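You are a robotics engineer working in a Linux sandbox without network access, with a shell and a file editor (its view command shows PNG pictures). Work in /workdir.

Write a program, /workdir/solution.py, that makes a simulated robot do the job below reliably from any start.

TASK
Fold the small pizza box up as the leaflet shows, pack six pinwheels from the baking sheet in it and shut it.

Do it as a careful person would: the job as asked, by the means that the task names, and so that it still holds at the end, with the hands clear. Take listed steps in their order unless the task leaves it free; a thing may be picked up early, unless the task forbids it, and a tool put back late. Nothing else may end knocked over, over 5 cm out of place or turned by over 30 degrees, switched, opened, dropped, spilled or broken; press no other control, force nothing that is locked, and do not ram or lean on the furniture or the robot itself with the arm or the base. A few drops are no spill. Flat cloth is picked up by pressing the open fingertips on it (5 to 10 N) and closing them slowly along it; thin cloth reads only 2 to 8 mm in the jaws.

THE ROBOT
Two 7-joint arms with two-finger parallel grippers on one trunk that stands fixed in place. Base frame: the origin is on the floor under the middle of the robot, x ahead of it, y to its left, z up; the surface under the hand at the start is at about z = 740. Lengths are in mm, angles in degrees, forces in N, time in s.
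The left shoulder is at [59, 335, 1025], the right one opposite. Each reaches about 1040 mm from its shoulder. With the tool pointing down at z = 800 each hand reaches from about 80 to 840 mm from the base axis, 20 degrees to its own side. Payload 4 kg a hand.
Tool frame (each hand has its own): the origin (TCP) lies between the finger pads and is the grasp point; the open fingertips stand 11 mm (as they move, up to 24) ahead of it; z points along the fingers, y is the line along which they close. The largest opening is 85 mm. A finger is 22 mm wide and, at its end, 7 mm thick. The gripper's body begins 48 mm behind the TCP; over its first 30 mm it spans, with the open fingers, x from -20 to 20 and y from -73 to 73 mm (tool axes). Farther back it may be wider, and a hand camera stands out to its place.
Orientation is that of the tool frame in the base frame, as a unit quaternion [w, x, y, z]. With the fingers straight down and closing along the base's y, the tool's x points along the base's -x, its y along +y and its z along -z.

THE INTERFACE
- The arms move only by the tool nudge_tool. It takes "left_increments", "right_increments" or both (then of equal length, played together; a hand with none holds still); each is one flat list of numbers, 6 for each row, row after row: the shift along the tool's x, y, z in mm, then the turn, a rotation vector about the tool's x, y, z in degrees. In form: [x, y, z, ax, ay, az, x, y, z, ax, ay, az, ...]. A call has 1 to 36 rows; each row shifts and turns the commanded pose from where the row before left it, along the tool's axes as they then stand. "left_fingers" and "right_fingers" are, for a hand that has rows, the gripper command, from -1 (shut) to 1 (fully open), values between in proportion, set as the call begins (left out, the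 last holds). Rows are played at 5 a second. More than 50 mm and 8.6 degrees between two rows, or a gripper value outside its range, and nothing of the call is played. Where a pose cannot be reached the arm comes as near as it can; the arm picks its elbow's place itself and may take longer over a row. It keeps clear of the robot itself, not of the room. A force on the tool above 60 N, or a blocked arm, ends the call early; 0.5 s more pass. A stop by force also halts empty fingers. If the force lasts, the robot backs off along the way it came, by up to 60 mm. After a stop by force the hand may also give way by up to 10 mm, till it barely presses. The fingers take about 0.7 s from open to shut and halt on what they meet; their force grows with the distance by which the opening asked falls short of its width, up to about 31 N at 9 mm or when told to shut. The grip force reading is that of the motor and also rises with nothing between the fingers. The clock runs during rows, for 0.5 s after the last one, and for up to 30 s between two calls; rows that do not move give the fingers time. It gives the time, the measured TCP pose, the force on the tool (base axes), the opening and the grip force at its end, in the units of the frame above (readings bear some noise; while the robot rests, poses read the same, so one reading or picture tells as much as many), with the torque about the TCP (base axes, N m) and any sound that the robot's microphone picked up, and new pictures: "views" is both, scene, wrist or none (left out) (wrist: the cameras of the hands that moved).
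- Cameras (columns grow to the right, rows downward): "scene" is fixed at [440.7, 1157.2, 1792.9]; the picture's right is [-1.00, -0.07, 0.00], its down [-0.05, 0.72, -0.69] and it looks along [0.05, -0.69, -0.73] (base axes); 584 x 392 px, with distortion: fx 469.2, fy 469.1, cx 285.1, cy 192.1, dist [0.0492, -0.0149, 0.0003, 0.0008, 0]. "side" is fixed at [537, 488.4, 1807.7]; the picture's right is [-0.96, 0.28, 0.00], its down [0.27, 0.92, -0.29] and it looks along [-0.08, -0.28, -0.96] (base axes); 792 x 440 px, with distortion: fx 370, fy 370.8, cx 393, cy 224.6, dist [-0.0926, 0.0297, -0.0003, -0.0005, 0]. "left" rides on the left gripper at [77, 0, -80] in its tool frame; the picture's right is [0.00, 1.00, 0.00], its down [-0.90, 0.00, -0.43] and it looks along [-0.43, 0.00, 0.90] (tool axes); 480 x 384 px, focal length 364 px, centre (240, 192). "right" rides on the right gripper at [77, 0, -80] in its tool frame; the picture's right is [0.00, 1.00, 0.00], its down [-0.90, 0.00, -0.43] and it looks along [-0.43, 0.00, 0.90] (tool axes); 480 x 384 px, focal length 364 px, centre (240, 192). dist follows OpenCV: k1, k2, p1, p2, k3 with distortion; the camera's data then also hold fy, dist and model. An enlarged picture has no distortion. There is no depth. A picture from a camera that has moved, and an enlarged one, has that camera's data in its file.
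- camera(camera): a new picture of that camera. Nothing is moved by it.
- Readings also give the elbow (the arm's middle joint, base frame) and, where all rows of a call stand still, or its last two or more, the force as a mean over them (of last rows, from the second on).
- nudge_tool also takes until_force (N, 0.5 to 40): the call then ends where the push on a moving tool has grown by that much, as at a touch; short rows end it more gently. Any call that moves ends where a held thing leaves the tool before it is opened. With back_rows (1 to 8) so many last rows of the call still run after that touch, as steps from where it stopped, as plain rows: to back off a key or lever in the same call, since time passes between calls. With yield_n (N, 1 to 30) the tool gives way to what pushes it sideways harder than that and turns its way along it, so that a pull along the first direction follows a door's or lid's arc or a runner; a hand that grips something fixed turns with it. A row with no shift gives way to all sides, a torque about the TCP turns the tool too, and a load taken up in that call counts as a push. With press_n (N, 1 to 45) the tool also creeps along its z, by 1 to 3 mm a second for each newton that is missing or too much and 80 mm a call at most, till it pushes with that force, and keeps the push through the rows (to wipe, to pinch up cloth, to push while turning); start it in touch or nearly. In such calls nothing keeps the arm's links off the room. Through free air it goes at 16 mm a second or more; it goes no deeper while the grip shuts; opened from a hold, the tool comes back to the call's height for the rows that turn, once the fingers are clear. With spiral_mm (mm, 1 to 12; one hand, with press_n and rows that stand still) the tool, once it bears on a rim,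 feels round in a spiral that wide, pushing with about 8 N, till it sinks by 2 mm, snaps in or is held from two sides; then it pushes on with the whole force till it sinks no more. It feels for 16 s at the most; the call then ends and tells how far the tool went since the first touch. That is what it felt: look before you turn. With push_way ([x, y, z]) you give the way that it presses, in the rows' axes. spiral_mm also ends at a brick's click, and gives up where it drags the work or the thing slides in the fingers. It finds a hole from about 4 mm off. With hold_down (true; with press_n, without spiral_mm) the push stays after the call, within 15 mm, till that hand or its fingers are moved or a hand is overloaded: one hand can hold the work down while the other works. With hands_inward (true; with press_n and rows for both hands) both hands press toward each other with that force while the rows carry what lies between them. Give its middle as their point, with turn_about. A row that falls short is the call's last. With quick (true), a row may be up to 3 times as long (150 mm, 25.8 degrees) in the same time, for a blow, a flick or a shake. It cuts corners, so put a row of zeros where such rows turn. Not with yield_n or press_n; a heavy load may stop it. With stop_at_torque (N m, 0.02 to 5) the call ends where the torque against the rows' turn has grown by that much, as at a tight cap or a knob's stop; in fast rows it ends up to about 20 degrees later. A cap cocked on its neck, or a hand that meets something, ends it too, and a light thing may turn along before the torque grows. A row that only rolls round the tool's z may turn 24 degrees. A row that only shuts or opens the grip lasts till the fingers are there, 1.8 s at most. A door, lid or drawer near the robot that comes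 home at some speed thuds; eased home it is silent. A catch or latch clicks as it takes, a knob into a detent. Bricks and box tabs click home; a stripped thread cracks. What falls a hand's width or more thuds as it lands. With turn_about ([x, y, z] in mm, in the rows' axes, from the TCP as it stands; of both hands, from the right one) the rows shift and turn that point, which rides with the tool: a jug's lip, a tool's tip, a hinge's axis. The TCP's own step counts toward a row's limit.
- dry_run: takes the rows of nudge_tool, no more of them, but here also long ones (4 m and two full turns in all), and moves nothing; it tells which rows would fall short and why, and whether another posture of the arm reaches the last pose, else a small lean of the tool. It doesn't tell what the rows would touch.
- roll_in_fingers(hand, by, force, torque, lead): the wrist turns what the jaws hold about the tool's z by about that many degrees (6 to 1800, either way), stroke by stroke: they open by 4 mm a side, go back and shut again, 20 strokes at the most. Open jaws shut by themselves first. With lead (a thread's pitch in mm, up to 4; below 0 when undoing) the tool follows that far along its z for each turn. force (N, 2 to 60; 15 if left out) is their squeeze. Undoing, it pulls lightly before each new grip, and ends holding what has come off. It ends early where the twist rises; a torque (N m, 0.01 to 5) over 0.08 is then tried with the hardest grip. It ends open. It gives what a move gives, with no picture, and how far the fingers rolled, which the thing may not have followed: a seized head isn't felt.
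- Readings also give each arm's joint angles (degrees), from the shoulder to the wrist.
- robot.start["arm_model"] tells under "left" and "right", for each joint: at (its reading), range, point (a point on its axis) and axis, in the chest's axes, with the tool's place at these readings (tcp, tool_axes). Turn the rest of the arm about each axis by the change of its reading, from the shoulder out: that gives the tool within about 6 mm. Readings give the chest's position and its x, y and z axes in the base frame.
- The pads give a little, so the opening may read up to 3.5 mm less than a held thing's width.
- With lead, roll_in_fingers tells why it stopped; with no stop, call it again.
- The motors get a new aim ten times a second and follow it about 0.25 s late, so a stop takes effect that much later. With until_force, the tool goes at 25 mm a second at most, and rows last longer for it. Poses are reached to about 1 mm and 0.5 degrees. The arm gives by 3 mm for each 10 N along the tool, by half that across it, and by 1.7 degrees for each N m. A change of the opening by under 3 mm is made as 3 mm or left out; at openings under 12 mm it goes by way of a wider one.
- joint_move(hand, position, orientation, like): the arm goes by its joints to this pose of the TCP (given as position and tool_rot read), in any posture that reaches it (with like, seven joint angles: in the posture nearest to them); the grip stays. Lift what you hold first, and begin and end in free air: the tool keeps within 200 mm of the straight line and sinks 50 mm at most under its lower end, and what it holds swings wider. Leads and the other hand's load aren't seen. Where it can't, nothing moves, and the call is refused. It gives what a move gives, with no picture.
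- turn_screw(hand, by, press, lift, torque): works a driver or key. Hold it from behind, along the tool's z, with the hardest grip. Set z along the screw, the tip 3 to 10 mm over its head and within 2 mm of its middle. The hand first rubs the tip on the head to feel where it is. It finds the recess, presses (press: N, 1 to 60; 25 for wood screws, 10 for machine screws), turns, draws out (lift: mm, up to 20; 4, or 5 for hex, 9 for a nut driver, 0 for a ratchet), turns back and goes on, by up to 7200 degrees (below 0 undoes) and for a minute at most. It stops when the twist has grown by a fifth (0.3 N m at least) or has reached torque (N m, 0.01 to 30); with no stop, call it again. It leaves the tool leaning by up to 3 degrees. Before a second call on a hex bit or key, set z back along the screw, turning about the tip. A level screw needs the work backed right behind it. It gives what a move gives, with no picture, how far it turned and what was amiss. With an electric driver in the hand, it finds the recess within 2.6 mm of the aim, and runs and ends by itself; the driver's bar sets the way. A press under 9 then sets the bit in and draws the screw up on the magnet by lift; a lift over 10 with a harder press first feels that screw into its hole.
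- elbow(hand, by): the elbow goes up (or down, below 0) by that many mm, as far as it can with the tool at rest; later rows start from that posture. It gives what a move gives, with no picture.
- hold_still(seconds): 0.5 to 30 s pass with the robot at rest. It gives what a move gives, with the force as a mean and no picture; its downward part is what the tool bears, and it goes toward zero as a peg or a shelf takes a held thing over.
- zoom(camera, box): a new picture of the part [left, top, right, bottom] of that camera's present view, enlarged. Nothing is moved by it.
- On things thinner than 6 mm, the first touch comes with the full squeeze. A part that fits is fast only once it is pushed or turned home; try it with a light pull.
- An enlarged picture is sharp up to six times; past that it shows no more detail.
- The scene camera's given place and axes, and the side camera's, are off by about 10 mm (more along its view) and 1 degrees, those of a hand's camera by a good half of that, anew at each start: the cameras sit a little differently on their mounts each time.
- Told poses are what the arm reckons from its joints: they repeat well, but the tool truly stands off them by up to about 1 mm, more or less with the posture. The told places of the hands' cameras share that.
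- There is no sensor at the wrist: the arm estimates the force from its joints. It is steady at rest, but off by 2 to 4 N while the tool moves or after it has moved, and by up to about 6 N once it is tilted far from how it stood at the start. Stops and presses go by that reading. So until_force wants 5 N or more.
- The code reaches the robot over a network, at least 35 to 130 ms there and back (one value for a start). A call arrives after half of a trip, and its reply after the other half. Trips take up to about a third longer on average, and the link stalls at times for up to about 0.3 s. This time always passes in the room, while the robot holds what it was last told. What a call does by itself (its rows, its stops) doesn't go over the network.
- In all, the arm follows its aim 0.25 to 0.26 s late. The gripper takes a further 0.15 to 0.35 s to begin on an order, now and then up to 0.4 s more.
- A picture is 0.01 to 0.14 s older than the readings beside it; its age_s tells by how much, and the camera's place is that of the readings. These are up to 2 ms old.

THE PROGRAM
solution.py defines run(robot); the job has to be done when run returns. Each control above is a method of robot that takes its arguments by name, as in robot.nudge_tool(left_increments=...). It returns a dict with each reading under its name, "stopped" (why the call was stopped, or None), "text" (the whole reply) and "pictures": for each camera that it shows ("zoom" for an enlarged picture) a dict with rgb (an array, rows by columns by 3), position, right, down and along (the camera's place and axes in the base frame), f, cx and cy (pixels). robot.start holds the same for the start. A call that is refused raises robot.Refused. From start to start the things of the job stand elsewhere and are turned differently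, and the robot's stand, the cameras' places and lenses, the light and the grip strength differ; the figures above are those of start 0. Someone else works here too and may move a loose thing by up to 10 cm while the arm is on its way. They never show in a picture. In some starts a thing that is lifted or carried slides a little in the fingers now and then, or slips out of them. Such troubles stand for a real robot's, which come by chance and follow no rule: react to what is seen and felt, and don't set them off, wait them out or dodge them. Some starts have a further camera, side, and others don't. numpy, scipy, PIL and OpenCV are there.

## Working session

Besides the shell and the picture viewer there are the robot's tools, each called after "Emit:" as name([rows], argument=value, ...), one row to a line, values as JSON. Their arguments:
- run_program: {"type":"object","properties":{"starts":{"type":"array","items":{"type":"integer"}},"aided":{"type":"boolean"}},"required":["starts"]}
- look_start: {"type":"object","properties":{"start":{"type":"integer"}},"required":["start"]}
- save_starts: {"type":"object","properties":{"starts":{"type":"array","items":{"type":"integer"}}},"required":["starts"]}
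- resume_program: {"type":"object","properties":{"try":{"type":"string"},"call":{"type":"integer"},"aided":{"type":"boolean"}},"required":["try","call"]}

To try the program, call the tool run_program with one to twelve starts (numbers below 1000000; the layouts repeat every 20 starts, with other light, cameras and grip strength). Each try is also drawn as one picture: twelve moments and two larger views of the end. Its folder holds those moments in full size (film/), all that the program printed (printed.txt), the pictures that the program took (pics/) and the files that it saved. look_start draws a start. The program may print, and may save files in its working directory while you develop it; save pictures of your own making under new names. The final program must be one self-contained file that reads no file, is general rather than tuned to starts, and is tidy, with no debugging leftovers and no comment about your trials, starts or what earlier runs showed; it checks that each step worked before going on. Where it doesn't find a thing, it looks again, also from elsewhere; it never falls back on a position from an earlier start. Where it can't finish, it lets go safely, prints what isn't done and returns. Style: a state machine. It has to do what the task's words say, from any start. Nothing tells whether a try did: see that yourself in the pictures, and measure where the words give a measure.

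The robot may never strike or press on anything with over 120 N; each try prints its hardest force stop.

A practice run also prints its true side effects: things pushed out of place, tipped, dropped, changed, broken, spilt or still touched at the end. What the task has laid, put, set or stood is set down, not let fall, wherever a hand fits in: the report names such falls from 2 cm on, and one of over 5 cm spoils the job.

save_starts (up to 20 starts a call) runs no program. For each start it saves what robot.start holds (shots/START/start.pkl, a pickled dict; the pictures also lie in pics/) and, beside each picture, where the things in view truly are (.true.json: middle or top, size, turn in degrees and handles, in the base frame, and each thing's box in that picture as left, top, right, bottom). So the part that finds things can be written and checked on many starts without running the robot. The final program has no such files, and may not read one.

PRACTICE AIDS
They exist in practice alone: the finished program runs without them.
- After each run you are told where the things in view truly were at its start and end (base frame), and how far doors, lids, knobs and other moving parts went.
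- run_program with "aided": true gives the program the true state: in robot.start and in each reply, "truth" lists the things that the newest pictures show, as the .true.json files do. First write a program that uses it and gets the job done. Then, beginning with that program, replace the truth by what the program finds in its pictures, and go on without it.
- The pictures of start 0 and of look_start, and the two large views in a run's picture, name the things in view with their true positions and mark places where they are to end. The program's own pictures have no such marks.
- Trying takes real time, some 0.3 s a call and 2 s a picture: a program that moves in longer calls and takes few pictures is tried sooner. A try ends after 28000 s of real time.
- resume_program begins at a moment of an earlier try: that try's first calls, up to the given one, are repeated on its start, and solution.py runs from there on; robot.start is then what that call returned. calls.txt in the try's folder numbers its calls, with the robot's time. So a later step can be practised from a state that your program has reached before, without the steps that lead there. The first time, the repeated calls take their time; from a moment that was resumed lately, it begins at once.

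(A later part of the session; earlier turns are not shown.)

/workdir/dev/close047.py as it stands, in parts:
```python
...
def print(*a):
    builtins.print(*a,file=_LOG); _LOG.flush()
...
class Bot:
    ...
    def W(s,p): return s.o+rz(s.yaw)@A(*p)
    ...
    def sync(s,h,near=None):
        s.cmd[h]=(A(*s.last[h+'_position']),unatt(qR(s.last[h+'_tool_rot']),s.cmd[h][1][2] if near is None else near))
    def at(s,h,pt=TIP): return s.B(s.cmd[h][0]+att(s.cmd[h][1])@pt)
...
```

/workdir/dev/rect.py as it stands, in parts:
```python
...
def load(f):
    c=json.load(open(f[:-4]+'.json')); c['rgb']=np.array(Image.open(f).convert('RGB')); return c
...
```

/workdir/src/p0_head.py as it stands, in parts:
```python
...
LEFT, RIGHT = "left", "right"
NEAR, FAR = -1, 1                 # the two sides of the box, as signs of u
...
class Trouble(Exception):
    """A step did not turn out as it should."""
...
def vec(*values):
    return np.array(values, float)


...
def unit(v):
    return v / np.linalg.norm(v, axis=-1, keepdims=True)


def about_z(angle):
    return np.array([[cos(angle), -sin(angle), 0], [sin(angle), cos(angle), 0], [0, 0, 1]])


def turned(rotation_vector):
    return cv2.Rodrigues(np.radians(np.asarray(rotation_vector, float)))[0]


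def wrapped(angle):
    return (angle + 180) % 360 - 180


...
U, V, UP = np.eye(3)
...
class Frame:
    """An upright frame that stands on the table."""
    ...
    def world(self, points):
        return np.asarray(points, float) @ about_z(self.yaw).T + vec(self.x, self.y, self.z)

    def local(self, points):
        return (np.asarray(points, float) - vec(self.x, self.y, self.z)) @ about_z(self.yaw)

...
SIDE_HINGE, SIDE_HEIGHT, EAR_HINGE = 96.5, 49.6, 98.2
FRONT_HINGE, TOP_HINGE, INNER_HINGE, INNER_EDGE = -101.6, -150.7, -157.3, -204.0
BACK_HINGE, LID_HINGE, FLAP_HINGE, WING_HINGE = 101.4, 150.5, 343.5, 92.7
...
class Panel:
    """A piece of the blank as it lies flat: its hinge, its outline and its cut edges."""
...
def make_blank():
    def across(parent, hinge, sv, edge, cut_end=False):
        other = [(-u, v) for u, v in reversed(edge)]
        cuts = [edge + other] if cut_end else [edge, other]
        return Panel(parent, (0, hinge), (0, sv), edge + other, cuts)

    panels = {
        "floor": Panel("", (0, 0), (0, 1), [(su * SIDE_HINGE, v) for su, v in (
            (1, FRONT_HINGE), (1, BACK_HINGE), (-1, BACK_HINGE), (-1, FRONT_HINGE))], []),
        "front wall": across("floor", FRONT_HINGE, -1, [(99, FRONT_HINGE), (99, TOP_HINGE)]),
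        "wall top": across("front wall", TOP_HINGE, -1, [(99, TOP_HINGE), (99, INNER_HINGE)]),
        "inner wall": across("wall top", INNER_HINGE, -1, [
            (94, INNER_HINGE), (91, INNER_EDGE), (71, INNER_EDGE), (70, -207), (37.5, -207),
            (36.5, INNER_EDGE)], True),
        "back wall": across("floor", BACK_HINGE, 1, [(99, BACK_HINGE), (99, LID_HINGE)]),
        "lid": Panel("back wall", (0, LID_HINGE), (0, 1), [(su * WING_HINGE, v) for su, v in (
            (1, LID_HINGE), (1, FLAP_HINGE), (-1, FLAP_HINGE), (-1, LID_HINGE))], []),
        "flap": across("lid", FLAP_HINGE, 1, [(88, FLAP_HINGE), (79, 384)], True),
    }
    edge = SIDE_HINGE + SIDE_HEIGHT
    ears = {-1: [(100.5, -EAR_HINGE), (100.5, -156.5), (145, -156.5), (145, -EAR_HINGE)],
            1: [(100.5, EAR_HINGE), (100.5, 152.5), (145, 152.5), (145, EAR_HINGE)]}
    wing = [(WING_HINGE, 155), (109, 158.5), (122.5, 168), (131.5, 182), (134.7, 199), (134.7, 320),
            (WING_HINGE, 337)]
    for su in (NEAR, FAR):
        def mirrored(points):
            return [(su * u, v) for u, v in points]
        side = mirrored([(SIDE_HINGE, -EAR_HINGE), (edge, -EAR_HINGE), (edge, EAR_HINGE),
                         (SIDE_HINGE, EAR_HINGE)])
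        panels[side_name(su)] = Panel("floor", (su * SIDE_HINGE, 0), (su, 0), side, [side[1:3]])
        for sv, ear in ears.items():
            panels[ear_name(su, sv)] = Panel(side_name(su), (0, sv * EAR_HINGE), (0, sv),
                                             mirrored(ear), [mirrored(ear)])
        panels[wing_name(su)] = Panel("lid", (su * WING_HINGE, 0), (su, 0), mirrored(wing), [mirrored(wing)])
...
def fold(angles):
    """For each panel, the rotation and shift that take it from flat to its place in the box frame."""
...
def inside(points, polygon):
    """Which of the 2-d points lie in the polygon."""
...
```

```bash
cd /workdir; cat > src/p1_vision.py <<'E'


# ---------------------------------------------------------------- seeing the box

def sample_folds(spacing=6.0):
    """Points along the creases of the flat blank: panel, point and the crease's direction."""
    names, points, tangents = [], [], []
    for name, panel in BLANK.items():
        if panel.parent:
            a, b = vec(*panel.outline[0], HALF_CARD), vec(*panel.outline[-1], HALF_CARD)
            count = int(np.linalg.norm(b - a) / spacing)
            names += [name] * count
            points += [a + (b - a) * (k + 1) / (count + 1) for k in range(count)]
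            tangents += [unit(b - a)] * count
    return np.array(names), np.array(points), np.array(tangents)


FOLD_PANEL, FOLD_POINT, FOLD_TANGENT = sample_folds()
PANEL_NUMBER = {name: k for k, name in enumerate(BLANK)}
EDGE_NUMBER = np.array([PANEL_NUMBER[name] for name in EDGE_PANEL])
FOLD_NUMBER = np.array([PANEL_NUMBER[name] for name in FOLD_PANEL])


@dataclass(frozen=True)
class Box:
    """Where the box stands and how far each of its panels is folded."""
    frame: Frame
    angles: dict = field(default_factory=dict)

    def having(self, angles):
        return Box(self.frame, {**self.angles, **angles})

    def angle(self, name):
        return self.angles.get(name, 0.0)

    def placings(self):
        """Rotations and shifts that take each flat panel to its place in the base frame."""
        placed = fold(self.angles)
        return (np.array([about_z(self.frame.yaw) @ placed[name][0] for name in BLANK]),
                self.frame.world([placed[name][1] for name in BLANK]))


def rotate_each(rotations, vectors):
    return np.einsum("nij,nj->ni", rotations, vectors)


def first_hit(placings, eye, targets):
    """How far, as a share of the way to each target, the ray from the eye runs till it meets card."""
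    nearest = np.full(len(targets), np.inf)
    for panel, rotation, shift in zip(BLANK.values(), *placings):
        start, rays = (eye - shift) @ rotation, (targets - eye) @ rotation
        share = (HALF_CARD - start[2]) / (rays[:, 2] + 1e-9)
        met = (share > 0) & inside(start[:2] + share[:, None] * rays[:, :2], panel.outline)
        nearest[met] = np.minimum(nearest[met], share[met])
    return nearest


def read(image, pixels):
    """The image's values at these pixel positions, and 0 outside it."""
    flat = np.clip(pixels.reshape(-1, 2) - 0.5, -9, 9999).astype(np.float32)
    grid = np.resize(flat, (len(flat) // 1024 + 1, 1024, 2))
    values = cv2.remap(image, grid, None, cv2.INTER_LINEAR)
    return values.reshape(-1, *image.shape[2:])[:len(flat)].reshape(*pixels.shape[:-1], *image.shape[2:])


class View:
    """A hand camera's picture.

    `error` is the camera's calibration, shared by all its pictures: a shift and
    a turn in its own axes, and how many pixels bright things bloom.
    `robot` lists balls (middle, radius) that cover the arms.
    """

    def __init__(self, picture, error, robot):
        self.error = error
        self.position = np.asarray(picture["position"], float)
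        self.axes = unit(np.array([picture[k] for k in ("right", "down", "along")], float))
        self.focal, self.centre = picture["f"], vec(picture["cx"], picture["cy"])
        self.rgb = cv2.GaussianBlur(np.asarray(picture["rgb"], np.float32), (0, 0), 0.6)
        self.white = self.rgb.min(axis=2)
        self.clear = np.zeros_like(self.white)
        self.clear[4:-4, 4:-4] = 1
        for middle, radius in robot:
            depth = (middle - self.position) @ self.axes[2]
            if depth > max(radius, 20):
                size = self.focal * radius * np.linalg.norm(middle - self.position) / depth ** 2
                cv2.circle(self.clear, np.round(self.project(middle)).astype(int).tolist(), int(size), 0, -1)

    @property
    def eye(self):
        return self.position + self.error[:3] @ self.axes

    def project(self, points):
        seen = (points - self.eye) @ (turned(self.error[3:6]).T @ self.axes).T
        return self.centre + self.focal * seen[..., :2] / np.maximum(seen[..., 2:], 1.0)

    def ground(self, pixels, z):
        """Where the rays through these pixels reach the height z."""
        flat = (np.asarray(pixels, float) - self.centre) / self.focal
        rays = np.concatenate([flat, np.ones_like(flat[..., :1])], -1) @ turned(self.error[3:6]).T @ self.axes
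        return self.eye + rays * (z - self.eye[2]) / np.minimum(rays[..., 2:], -1e-3)

    def shows(self, pixels):
        return read(self.clear, pixels) > 0.99


@dataclass
class Contour:
    """Points of the box at which a picture should step from bright card to something darker."""
    panel: np.ndarray             # number of the panel
    flat: np.ndarray              # the point on the flat blank
    point: np.ndarray             # the point in the base frame
    outward: np.ndarray           # square to the edge and to the line of sight

    def __getitem__(self, chosen):
        return Contour(self.panel[chosen], self.flat[chosen], self.point[chosen], self.outward[chosen])

    def moved(self, placings):
        return rotate_each(placings[0][self.panel], self.flat) + placings[1][self.panel]


def contour(box, eye):
    """The cut edges that show from the eye, and the creases that stand out against the table."""
    placings = rotations, shifts = box.placings()
    turn = rotations[EDGE_NUMBER]
    rays = unit(rotate_each(turn, EDGE_POINT) + shifts[EDGE_NUMBER] - eye)
    facing = np.sum(turn[:, :, 2] * rays, axis=1)
    outward = unit(np.cross(rotate_each(turn, np.cross(EDGE_NORMAL, UP)), rays))
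    outward *= np.sign(np.sum(outward * rotate_each(turn, EDGE_NORMAL), axis=1))[:, None]
    flat = EDGE_POINT - HALF_CARD * np.sign(facing)[:, None] * UP
    cuts = Contour(EDGE_NUMBER, flat, rotate_each(turn, flat) + shifts[EDGE_NUMBER], outward)
    parts = [cuts[(abs(facing) > 0.1) & (first_hit(placings, eye, cuts.point) > 0.995)]]
    turn = rotations[FOLD_NUMBER]
    middle = rotate_each(turn, FOLD_POINT) + shifts[FOLD_NUMBER]
    across = unit(np.cross(rotate_each(turn, FOLD_TANGENT), middle - eye))
    for outward in (across, -across):
        flat = FOLD_POINT + HALF_CARD * np.einsum("nji,nj->ni", turn, outward)
        folds = Contour(FOLD_NUMBER, flat, middle + HALF_CARD * outward, outward)
        parts.append(folds[np.isinf(first_hit(placings, eye, middle + outward))
                           & np.isinf(first_hit(placings, eye, middle + 7 * outward))
                           & np.isfinite(first_hit(placings, eye, middle - 3 * outward))])
    return Contour(*(np.concatenate([getattr(part, k) for part in parts])
                     for k in ("panel", "flat", "point", "outward")))


def contrast(bright, dark):
    return (bright - dark) / (bright + dark + 20)


def trace(view, box, reach):
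    """Seek each contour point's step in the picture, up to `reach` pixels off.

    Gives the points that the picture shows, their directions in it, the
    pixels where the steps are, and whether a step was found.
    """
    edge = contour(box, view.eye)
    pixels = view.project(edge.point)
    normals = unit(view.project(edge.point + edge.outward) - pixels + 1e-9)
    shown = view.shows(pixels - 3 * normals) & view.shows(pixels + 3 * normals)
    edge, pixels, normals = edge[shown], pixels[shown], normals[shown]
    offsets = np.arange(-reach - 1.5, reach + 1.6, 0.5)
    along = normals[:, ::-1] * vec(1, -1)
    lines = pixels[:, None] + offsets[:, None] * normals[:, None]
    profile = sum(read(view.white, lines + k * along[:, None]) for k in (-2, 0, 2)) / 3
    drop = profile[:, :-4] - profile[:, 4:]
    weighted = drop * np.exp(-0.5 * (offsets[2:-2] / reach) ** 2)
    peak = (drop[:, 1:-1] >= drop[:, :-2]) & (drop[:, 1:-1] > drop[:, 2:])
    rows = np.arange(len(drop))
    best = np.argmax(np.where(peak, weighted[:, 1:-1], -1), axis=1) + 1
    before, at, after = (drop[rows, best + k] for k in (-1, 0, 1))
    shift = offsets[best + 2] + 0.25 * (after - before) / np.maximum(2 * at - before - after, 1e-6)
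    found = peak[rows, best - 1] & (contrast(profile[rows, best], profile[rows, best + 4]) > 0.06)
    return edge, normals, pixels + np.where(found, shift, 0)[:, None] * normals, found


@dataclass
class Sighting:
    """A fit of the box to pictures."""
    box: Box
    share: float                  # of the contour points in view, those that lie on a step
    spread: float                 # how loosely the pictures fix the box's place, mm
    panel_shares: dict            # the same share for each panel with enough points in view

    @property
    def good(self):
        return self.share > 0.6 and self.spread < 0.6


CAMERA_TOLERANCE = vec(6, 6, 8, 0.8, 0.8, 0.8, 0.5)


def fit(views, box, loose=None, cameras=(), reaches=(12, 8, 5, 3, 3, 2)):
    """Fit the box's place, the `loose` angles (name: tolerance) and these cameras' errors."""
    loose = loose or {}
    first = np.concatenate([[box.frame.x, box.frame.y, box.frame.yaw], [box.angle(k) for k in loose], *cameras])
    tolerance = np.concatenate([[100, 100, 30], list(loose.values()), *[CAMERA_TOLERANCE] * len(cameras)])

    def apply(values):
        for error, new in zip(cameras, values[3 + len(loose):].reshape(-1, 7)):
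            error[:] = new
        return Box(Frame(*values[:3], box.frame.z), {**box.angles, **dict(zip(loose, values[3:]))})

    def misfit(values):
        placings = apply(values).placings()
        return np.concatenate([
            np.sum((view.project(edge.moved(placings)) - pixels) * normals, axis=1) + view.error[6]
            for view, (edge, normals, pixels, _) in zip(views, traces)])

    values = first.copy()
    for reach in reaches:
        traces = [trace(view, apply(values), reach) for view in views]
        found = np.concatenate([each[3] for each in traces])
        gaps = misfit(values)
        slopes = np.array([misfit(values + 0.01 * step) - gaps for step in np.eye(len(values))]).T / 0.01
        change = np.zeros(len(values))
        for _ in range(5):
            weight = found / (1 + ((gaps + slopes @ change) / (0.25 * reach)) ** 2)
            stiffness = slopes.T @ (weight[:, None] * slopes) + np.diag(tolerance ** -2.0)
            change = -np.linalg.solve(stiffness, slopes.T @ (weight * gaps) + (values - first) / tolerance ** 2)
        values = values + change
    hit = found & (abs(misfit(values)) < 1.5)
    panel = np.concatenate([each[0].panel for each in traces])
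    spread = math.sqrt(np.diag(np.linalg.inv(stiffness))[:3] @ vec(1, 1, 4))
    shares = {name: hit[panel == k].mean() for name, k in PANEL_NUMBER.items() if (panel == k).sum() >= 6}
    return Sighting(apply(values), hit.sum() / max(len(hit), 1), spread, shares)


def search(view, box, span, turn, step=9.0):
    """The best match for the box within `span` mm and `turn` degrees of where it is expected."""
    edge = contour(box, view.eye)[::3]
    points, outward = box.frame.local(edge.point), edge.outward @ about_z(box.frame.yaw)
    white = cv2.GaussianBlur(view.white, (0, 0), 1.5)
    grid = np.arange(-span, span + 1, step)
    shifts = np.stack(np.meshgrid(grid, grid, [0.0]), -1).reshape(-1, 1, 3)
    best = -np.inf, box
    for yaw in box.frame.yaw + np.arange(-turn, turn + 1, step / 3):
        frame = replace(box.frame, yaw=yaw)
        inner, outer = (view.project(frame.world(points + d * outward) + shifts) for d in (-0.8 * step, 0.8 * step))
        match = np.clip(contrast(read(white, inner), read(white, outer)) / 0.15, -0.5, 1) - 0.4
        score = np.sum(match * (view.shows(inner) & view.shows(outer)), axis=1)
        if score.max() > best[0]:
            dx, dy, _ = shifts[score.argmax(), 0]
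            best = score.max(), Box(replace(frame, x=frame.x + dx, y=frame.y + dy), box.angles)
    return best[1]


def scan_angle(views, box, names, angles):
    """The angle of the panel names[0] at which the pictures best show the edges of these panels."""
    numbers = [PANEL_NUMBER[name] for name in names]
    scores = []
    for angle in angles:
        score = 0.0
        for view in views:
            edge = contour(box.having({names[0]: angle}), view.eye)
            edge = edge[np.isin(edge.panel, numbers)]
            inner, outer = (view.project(edge.point + d * edge.outward) for d in (-2, 2))
            match = np.clip(contrast(read(view.white, inner), read(view.white, outer)) / 0.15, -0.5, 1) - 0.3
            score += np.sum(match * view.shows(inner))
        scores.append(score)
    return float(angles[int(np.argmax(scores))])
E
cat > dev/vis.py <<'E'
import json,glob,sys,time
from PIL import Image
for _p in ('p0_head','p1_vision'): exec(open(f'/workdir/src/{_p}.py').read())
def loadpic(f):
    c=json.load(open(f[:-4]+'.json')); c['rgb']=np.array(Image.open(f).convert('RGB')); return c
def draw(view,box,sc=2,reach=3):
    im=cv2.resize(view.rgb*(0.75+0.25*view.clear[...,None]),None,fx=sc,fy=sc,interpolation=cv2.INTER_CUBIC).clip(0,255).astype(np.uint8)
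    e,n,px,found=trace(view,box,reach); p=view.project(e.point); ok=found&(abs(((p-px)*n).sum(1)+view.error[6])<1.5)
    for q,o in zip(p,ok): cv2.circle(im,(int(q[0]*sc*8-4),int(q[1]*sc*8-4)),10,(0,0,255) if o else (255,0,0),-1,cv2.LINE_AA,3)
    return im
def mont(ims,cols,out='/tmp/a.png'):
    h=max(i.shape[0] for i in ims); w=max(i.shape[1] for i in ims); W=np.zeros((h*((len(ims)+cols-1)//cols),w*cols,3),np.uint8)
    for k,i in enumerate(ims): W[k//cols*h:k//cols*h+i.shape[0],k%cols*w:k%cols*w+i.shape[1]]=i
    Image.fromarray(W).save(out)
E
cat > /tmp/t.py <<'E'
exec(open('/workdir/dev/vis.py').read())
err=np.zeros(7)
V_=[View(loadpic(f'runs/003_start10/pics/{n}.png'),err,[]) for n in('000_left','007_left','012_left','008_zoom','009_zoom','010_zoom','011_zoom','014_zoom','015_zoom','016_zoom','017_zoom')]
t=time.time(); b=search(V_[1],Box(Frame(430,220,0)),200,45); print(b,time.time()-t)
s=fit(V_[:3],b,cameras=[err]); print(s.box.frame,s.share,s.spread,err.round(2),time.time()-t)
s=fit(V_,s.box,cameras=[err],reaches=(5,3,3)); print(s.box.frame,s.share,s.spread,err.round(2),time.time()-t)
# rectified overlay
def rectv(v,ur,vr,sc):
    u=np.arange(*ur,1/sc); w=np.arange(*vr,1/sc); P=np.stack(np.meshgrid(u,w,[3.],indexing='ij'),-1)[:,:,0]
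    return read(v.rgb,v.project(s.box.frame.world(P)))
ims=[]
for vr,vs in (((-215,-80),V_[3:7]),((85,220),V_[7:]),((290,395),V_[7:])):
    sc=4; R=[rectv(v,(-155,155),vr,sc) for v in vs]; im=R[0]
    for r in R[1:]: im=np.where((r.sum(2)>im.sum(2)+40)[...,None]&(im.sum(2)<150)[...,None],r,im)
    im=np.ascontiguousarray(im.clip(0,255).astype(np.uint8))
    for p in BLANK.values():
        for c in p.cuts: cv2.polylines(im,[np.round((np.array(c)[:,::-1]-[vr[0],-155])*sc*8).astype(np.int32)],False,(255,0,0),1,cv2.LINE_AA,3)
    ims.append(im)
Image.fromarray(np.hstack(ims)).save('/tmp/a.png')
E
python3 /tmp/t.py
```

```text
Box(frame=Frame(x=np.float64(491.0), y=np.float64(182.0), yaw=np.float64(27.0), z=740.0), angles={}) 0.983727216720581
Frame(x=np.float64(481.2218503291774), y=np.float64(182.35096071077902), yaw=np.float64(28.41074272541374), z=740.0) 0.7090643274853801 0.6723628492328527 [-1.78 -4.26  6.83  0.48  0.03  0.16 -0.12] 1.1339035034179688
Frame(x=np.float64(482.1834812926574), y=np.float64(181.72464102844586), yaw=np.float64(28.31642059788164), z=740.0) 0.6689254598257502 0.4715947612554693 [-2.46 -3.24  6.68  0.52  0.    0.21  0.03] 1.3781042098999023
```

View /tmp/a.png

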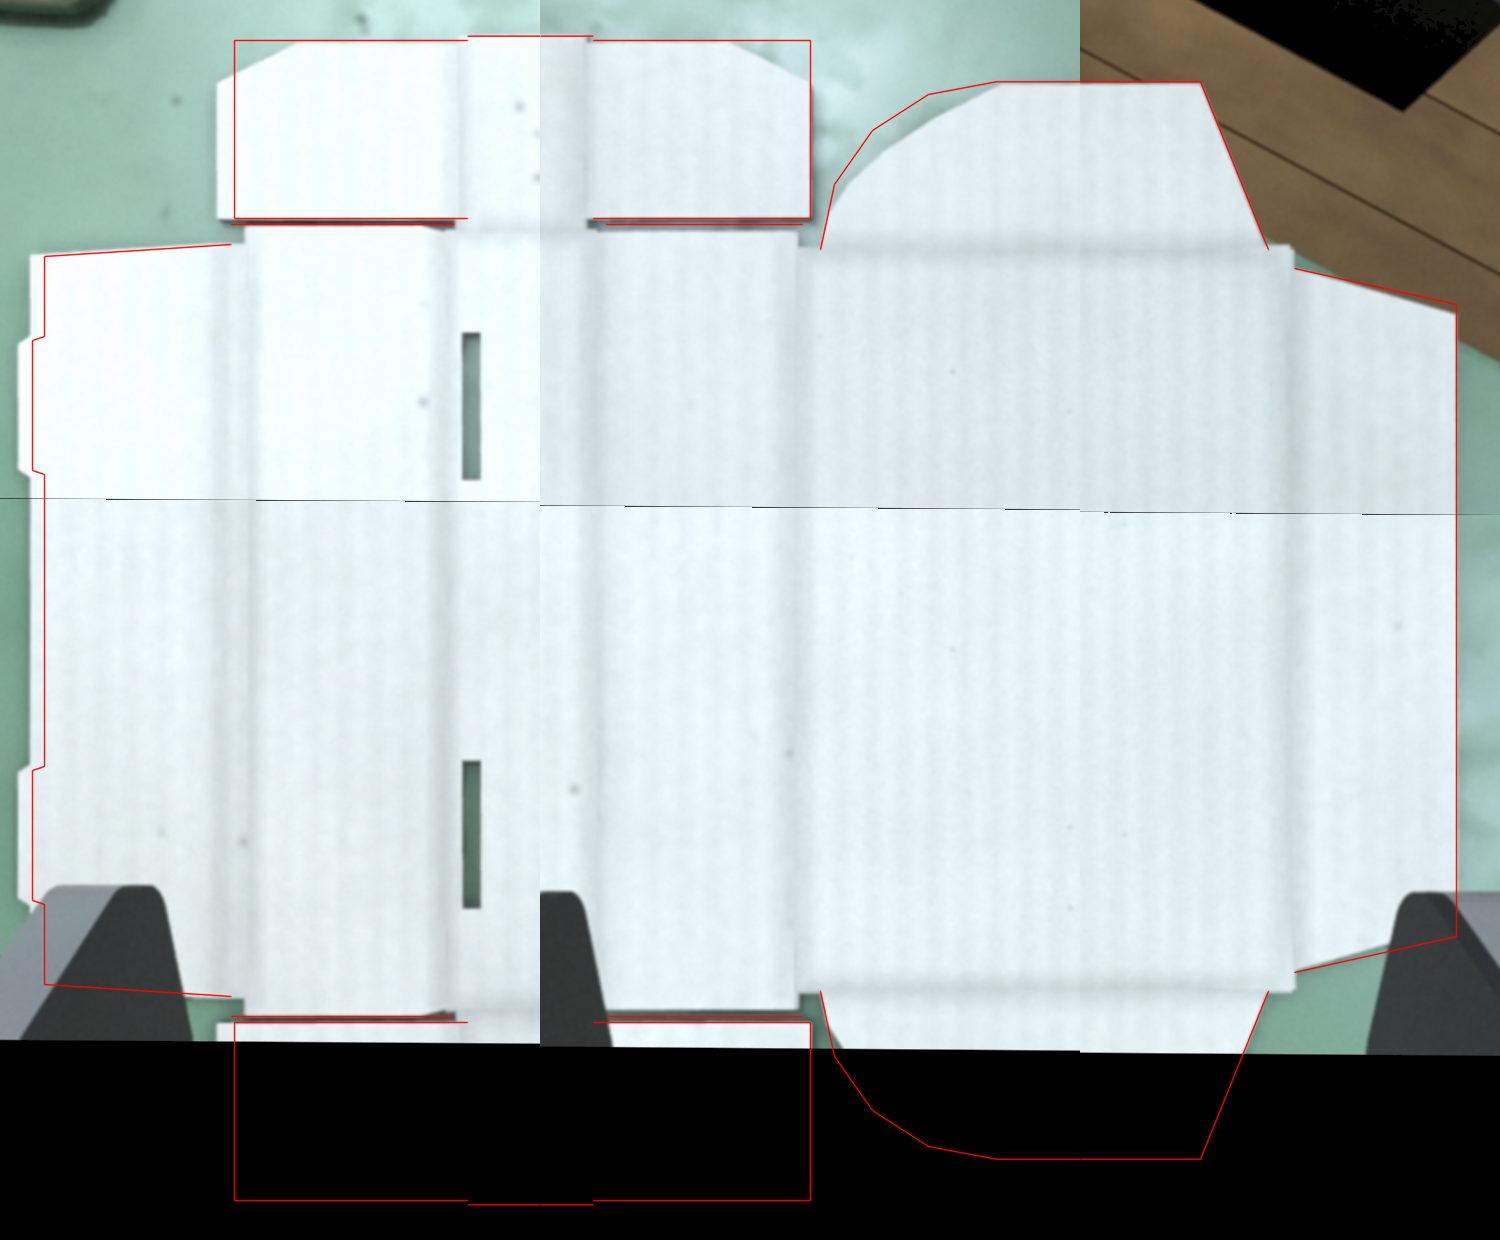

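```bash
cd /workdir; python3 - <<'E'
s=open('src/p0_head.py').read()
a=s.index('    panels = {\n'); b=s.index('    for su in (NEAR, FAR):\n        def mirrored')
s=s[:a]+'''    panels = {
        "floor": Panel("", (0, 0), (0, 1), [(su * SIDE_HINGE, v) for su, v in (
            (1, FRONT_HINGE), (1, BACK_HINGE), (-1, BACK_HINGE), (-1, FRONT_HINGE))], []),
        "front wall": across("floor", FRONT_HINGE, -1, [(98.7, FRONT_HINGE), (98.7, TOP_HINGE)]),
        "wall top": across("front wall", TOP_HINGE, -1, [(94, TOP_HINGE), (94, INNER_HINGE)]),
        "inner wall": across("wall top", INNER_HINGE, -1, [
            (94, INNER_HINGE), (91, INNER_EDGE), (71, INNER_EDGE), (69, -207), (38.5, -207),
            (36.5, INNER_EDGE)], True),
        "back wall": across("floor", BACK_HINGE, 1, [(97.2, BACK_HINGE), (97.2, LID_HINGE)]),
        "lid": Panel("back wall", (0, LID_HINGE), (0, 1), [(su * WING_HINGE, v) for su, v in (
            (1, LID_HINGE), (1, FLAP_HINGE), (-1, FLAP_HINGE), (-1, LID_HINGE))], []),
        "flap": across("lid", FLAP_HINGE, 1, [(87.5, FLAP_HINGE), (76.3, 384)], True),
    }
    edge = SIDE_HINGE + SIDE_HEIGHT
    ears = {sv: [(u, sv * v) for u, v in ((100.5, EAR_HINGE), (100.5, end), (134.5, end), (145, end - 20),
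                                          (145, EAR_HINGE))] for sv, end in ((-1, 156.5), (1, 152.5))}
    wing = [(WING_HINGE, 155), (101.2, 157.5), (109.2, 162.5), (117, 171.2), (125.2, 183.7), (134.7, 202),
            (134.7, 320), (WING_HINGE, 337)]
'''+s[b:]
open('src/p0_head.py','w').write(s)
E
cat > src/p2_hands.py <<'E'


# ---------------------------------------------------------------- moving the hands

TCP, TIP = vec(0, 0, 0), vec(0, 0, 24)      # points of the tool: its origin, and the tip of the shut fingers
WIDE = 85.0
DOWN = np.diag([-1.0, 1.0, -1.0])


def orientation(attitude):
    return turned((-attitude[1], attitude[0], 0)) @ about_z(attitude[2]) @ DOWN


def attitude_of(rotation, near_roll):
    back = -rotation[:, 2]
    level = math.hypot(back[0], back[1])
    lean = back[:2] * math.degrees(math.atan2(level, back[2])) / max(level, 1e-9)
    rolled = turned((lean[1], -lean[0], 0)) @ rotation @ DOWN
    return vec(*lean, near_roll + wrapped(math.degrees(math.atan2(rolled[1, 0], rolled[0, 0])) - near_roll))


def pose_along(point, forward, camera_side, near_roll):
    """The pose whose fingers point `forward`, with the camera toward `camera_side`."""
    z = unit(forward)
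    x = unit(camera_side - z * (camera_side @ z))
    return vec(*point, *attitude_of(np.column_stack([x, np.cross(z, x), z]), near_roll))


def shifted(pose, du=0.0, dv=0.0, dz=0.0):
    return vec(*pose) + vec(du, dv, dz, 0, 0, 0)


def tip_depth(gap):
    """How far the fingertips stand ahead of the TCP: they swing on an arc as they open."""
    return 24 - 0.935 * (56.9 - math.sqrt(57.15 ** 2 - (gap / 2 - 4.9) ** 2))


def pad_edge(gap, roll, toward):
    """The inner edge of the fingertip that stands on this side, as a point of the tool."""
    return vec(0, gap / 2 * np.sign((about_z(roll) @ V)[:2] @ toward), tip_depth(gap))


class Hands:
    """Moves both arms by poses given in `frame`, and keeps track of where they were sent."""

    def __init__(self, robot):
        self.robot, self.reply, self.frame = robot, robot.start, Frame()
        self.aim, self.holding, self.clicks = {}, set(), 0
        for hand in (LEFT, RIGHT):
            self.sync(hand, 0.0)

    def call(self, control, **arguments):
        try:
            reply = getattr(self.robot, control)(**arguments)
        except self.robot.Refused as refusal:
            raise Trouble(f"the robot refused a call ({refusal})") from None
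        self.clicks += str(reply.get("heard")).count("click")
        self.reply = {**self.reply, **reply}
        return reply

    # readings

    def tool(self, hand):
        w, x, y, z = self.reply[hand + "_tool_rot"]
        return vec(*self.reply[hand + "_position"]), Rotation.from_quat([x, y, z, w]).as_matrix()

    def measured(self, hand, point=TIP):
        position, rotation = self.tool(hand)
        return self.frame.local(position + rotation @ point)

    def force(self, hand):
        return vec(*self.reply[hand + "_force"]) @ about_z(self.frame.yaw)

    def gap(self, hand):
        return self.reply[hand + "_finger_gap"]

    def pose(self, hand, point=TIP):
        """The pose to which the hand was last sent."""
        position, attitude = self.aim[hand]
        return vec(*self.frame.local(position + orientation(attitude) @ point),
                   *(vec(*attitude[:2], 0) @ about_z(self.frame.yaw))[:2], attitude[2] - self.frame.yaw)

    def sync(self, hand, near_roll=None):
        """Take the measured pose as the commanded one, as after a stop or a press."""
        position, rotation = self.tool(hand)
        self.aim[hand] = position, attitude_of(rotation, self.aim[hand][1][2] if near_roll is None else near_roll)

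    def balls(self):
        """Balls that cover both arms."""
        balls = []
        for hand, sy in ((LEFT, 1), (RIGHT, -1)):
            position, rotation = self.tool(hand)
            half, depth = self.gap(hand) / 2, tip_depth(self.gap(hand))
            parts = [((0, 0, -z), 48) for z in range(75, 311, 30)]
            for s in (-1, 1):
                parts += [((0, s * (half + 4), depth - 6), 14), ((0, s * (half + 7), depth - 22), 16),
                          ((0, s * (half + 14), depth - 42), 22), ((0, s * (30 + half / 3), -50), 28)]
            balls += [(position + rotation @ vec(*at), radius) for at, radius in parts]
            balls.append((position + rotation @ vec(77, 0, -100), 32))
            wrist, elbow = position - 310 * rotation[:, 2], vec(*self.reply[hand + "_elbow"])
            for a, b in ((wrist, elbow), (elbow, vec(59, sy * 335, 1025))):
                balls += [(a + (b - a) * k / 8, 68) for k in range(9)]
        return balls

    # moves

    def rows(self, start, poses, point, step, turn):
        """Aims, each within a row of the last, that carry the tool's point straight through the poses."""
        at, attitude = start[0] + orientation(start[1]) @ point, start[1]
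        aims = []
        for pose in poses:
            goal = self.frame.world(pose[:3])
            final = about_z(self.frame.yaw) @ vec(*pose[3:5], 0) + vec(0, 0, pose[5] + self.frame.yaw)
            swing = 1.03 * np.linalg.norm(final - attitude)
            way = np.linalg.norm(goal - at) + math.radians(swing) * np.linalg.norm(point) / 2
            count = max(1, math.ceil(max(way / step, swing / turn)))
            for k in range(1, count + 1):
                between = attitude + (final - attitude) * k / count
                aims.append((at + (goal - at) * k / count - orientation(between) @ point, between))
            at, attitude = goal, final
        return aims

    def play(self, paths, gaps=None, contact=False, **options):
        """Play the aims of one or both hands.  Without `contact` they must be reached."""
        paths = {hand: list(path) for hand, path in paths.items()}
        options.update({hand + "_fingers": gap / 42.5 - 1 for hand, gap in (gaps or {}).items()})
        while any(paths.values()):
            count = min(36, max(map(len, paths.values())))
            for hand, path in paths.items():
                options[hand + "_increments"] = self.increments(hand, path, count)
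            stopped = self.call("nudge_tool", **options)["stopped"]
            paths = {hand: path[count:] or path[-1:] * bool(stopped) for hand, path in paths.items()} \
                if not stopped else self.after_stop(paths, stopped, options)
        for hand in paths:
            if not contact and np.linalg.norm(self.aim[hand][0] - self.tool(hand)[0]) > 15:
                raise Trouble(f"the {hand} hand did not get where it was sent")

    def increments(self, hand, path, count):
        numbers = []
        for k in range(count):
            position, rotation = self.aim[hand][0], orientation(self.aim[hand][1])
            self.aim[hand] = path[min(k, len(path) - 1)] if path else self.aim[hand]
            numbers += list((self.aim[hand][0] - position) @ rotation)
            numbers += list(Rotation.from_matrix(rotation.T @ orientation(self.aim[hand][1])).as_rotvec(degrees=True))
        return [float(number) for number in numbers]

    def after_stop(self, paths, why, options):
        """What is left to play after a call was stopped."""
        for hand in paths:
            self.sync(hand)
        if "held thing left" in why:
            row = int(re.search(r"row (\d+)", why).group(1))
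            left = {}
            for hand, path in paths.items():
                rest = path[min(row, len(path) - 1):] or [self.aim[hand]]
                left[hand] = [tuple(a + (b - a) * k / 3 for a, b in zip(self.aim[hand], rest[0]))
                              for k in (1, 2)] + rest
            return left
        if "until_force" not in options or "passed its limit" in why:
            raise Trouble(why)
        return {hand: [] for hand in paths}

    def move(self, hand, *poses, point=TIP, step=40, turn=8, gap=None, **options):
        self.play({hand: self.rows(self.aim[hand], poses, point, step, turn)},
                  None if gap is None else {hand: gap}, **options)

    def move_both(self, *pairs, step=10, turn=5):
        """Move the TCPs of both hands in step through (left, right) poses."""
        paths, ends = {LEFT: [], RIGHT: []}, dict(self.aim)
        for pair in pairs:
            parts = {hand: self.rows(ends[hand], [pose], TCP, step, turn) for hand, pose in zip(paths, pair)}
            count = max(map(len, parts.values()))
            for hand, part in parts.items():
                paths[hand] += [tuple(a + (b - a) * k / count for a, b in zip(ends[hand], part[-1]))
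                                for k in range(1, count + 1)]
                ends[hand] = part[-1]
        self.play(paths)

    def stay(self, hand, rows, **options):
        self.play({hand: [self.aim[hand]] * rows}, contact=True, **options)

    def grip(self, hand, gap, rows=4):
        self.stay(hand, rows, gaps={hand: gap})

    def release(self, hand, gap):
        self.grip(hand, gap)
        self.sync(hand)

    def wait(self, seconds):
        self.call("hold_still", seconds=seconds)

    def way(self, hand, direction):
        """A direction of the frame in the tool's axes."""
        return [float(x) for x in about_z(self.frame.yaw) @ vec(*direction) @ orientation(self.aim[hand][1])]

    def touch(self, hand, point=TIP, depth=15):
        """Go down till the point touches; gives its height there."""
        self.move(hand, shifted(self.pose(hand, point), dz=-depth), point=point, step=1.5, until_force=6)
        if not self.reply["stopped"]:
            raise Trouble(f"the {hand} hand felt nothing under it")
        return self.pose(hand, point)[2]

    def hold_down(self, hand, pose, force):
        """Press the shut fingers on the card at this pose and leave them there."""
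        self.move(hand, shifted(pose, dz=130), gap=0)
        self.move(hand, shifted(pose, dz=10), step=20)
        self.touch(hand, depth=22)
        self.holding.add(hand)
        self.stay(hand, 10, press_n=force, hold_down=True, push_way=self.way(hand, -UP))

    def lift(self, hand, height):
        """Rise straight up, out of any press, till the fingertips are at least this high."""
        if hand in self.holding:
            self.holding.discard(hand)
            self.move(hand, shifted(self.pose(hand), dz=60), step=15, contact=True)
            self.sync(hand)
        pose = self.pose(hand)
        if pose[2] < height:
            self.move(hand, shifted(pose, dz=height - pose[2]), step=30)
E
python3 - <<'E'
s=open('/workdir/src/p2_hands.py').read()
old=s[s.index('            paths = {hand: path[count:] or'):s.index('        for hand in paths:\n            if not contact')]
s=s.replace(old,'''            if stopped:
                paths = self.after_stop(paths, stopped, options)
            else:
                paths = {hand: path[count:] for hand, path in paths.items()}
''')
open('/workdir/src/p2_hands.py','w').write(s)
E
grep -h "STOP\|stopped in" runs/*/log.txt runs/*/printed.txt | sed 's/row [0-9]*/row N/; s/[0-9.]* N/X N/g' | cut -c1-200 | sort | uniq -c | sort -rn | head -12
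```

```text
     23 STOP stopped in rowX N (left hand): the force on the tool changed by as much as was asked; the commanded pose now lies on the row's line, as far along as the tool got
      8 STOP stopped in rowX N (right hand): the held thing left the tool; the commanded pose is now the measured one
      7 STOP stopped in rowX N (right hand): the force on the tool changed by as much as was asked; the commanded pose now lies on the row's line, as far along as the tool got
      6 STOP stopped in rowX N (left hand): the force on the tool passed its limit at X N (the readings are from after the stop); the commanded pose is now the measured one
      2 STOP stopped in rowX N (right hand): the arm was blocked (hand on something outside); the commanded pose is now the measured one
      1 stopped in rowX N (left hand): the force on the tool changed by as much as was asked; the commanded pose now lies on the row's line, as far along as the tool got
      1 STOP stopped in rowX N (left hand): the force on the tool passed its limit at X N (the readings are from after the stop) (hand on the other arm); the commanded pose is now the measured one
      1   call 45 {} ['stopped in rowX N (left hand): the force on the tool passed its limit at X N (the readings are from after the stop) (hand on the other arm); the commanded pose is now the measured one']
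      1   call 40 {} ['stopped in rowX N (left hand): the force on the tool passed its limit at X N (the readings are from after the stop); the commanded pose is now the measured one']
      1   call 4 {} ['stopped in rowX N (right hand): the arm was blocked (hand on something outside); the commanded pose is now the measured one']
      1   call 38 {} ['stopped in rowX N (left hand): the force on the tool passed its limit at X N (the readings are from after the stop); the commanded pose is now the measured one']
      1   call 37 {} ['stopped in rowX N (left hand): the force on the tool passed its limit at X N (the readings are from after the stop); the commanded pose is now the measured one']
```

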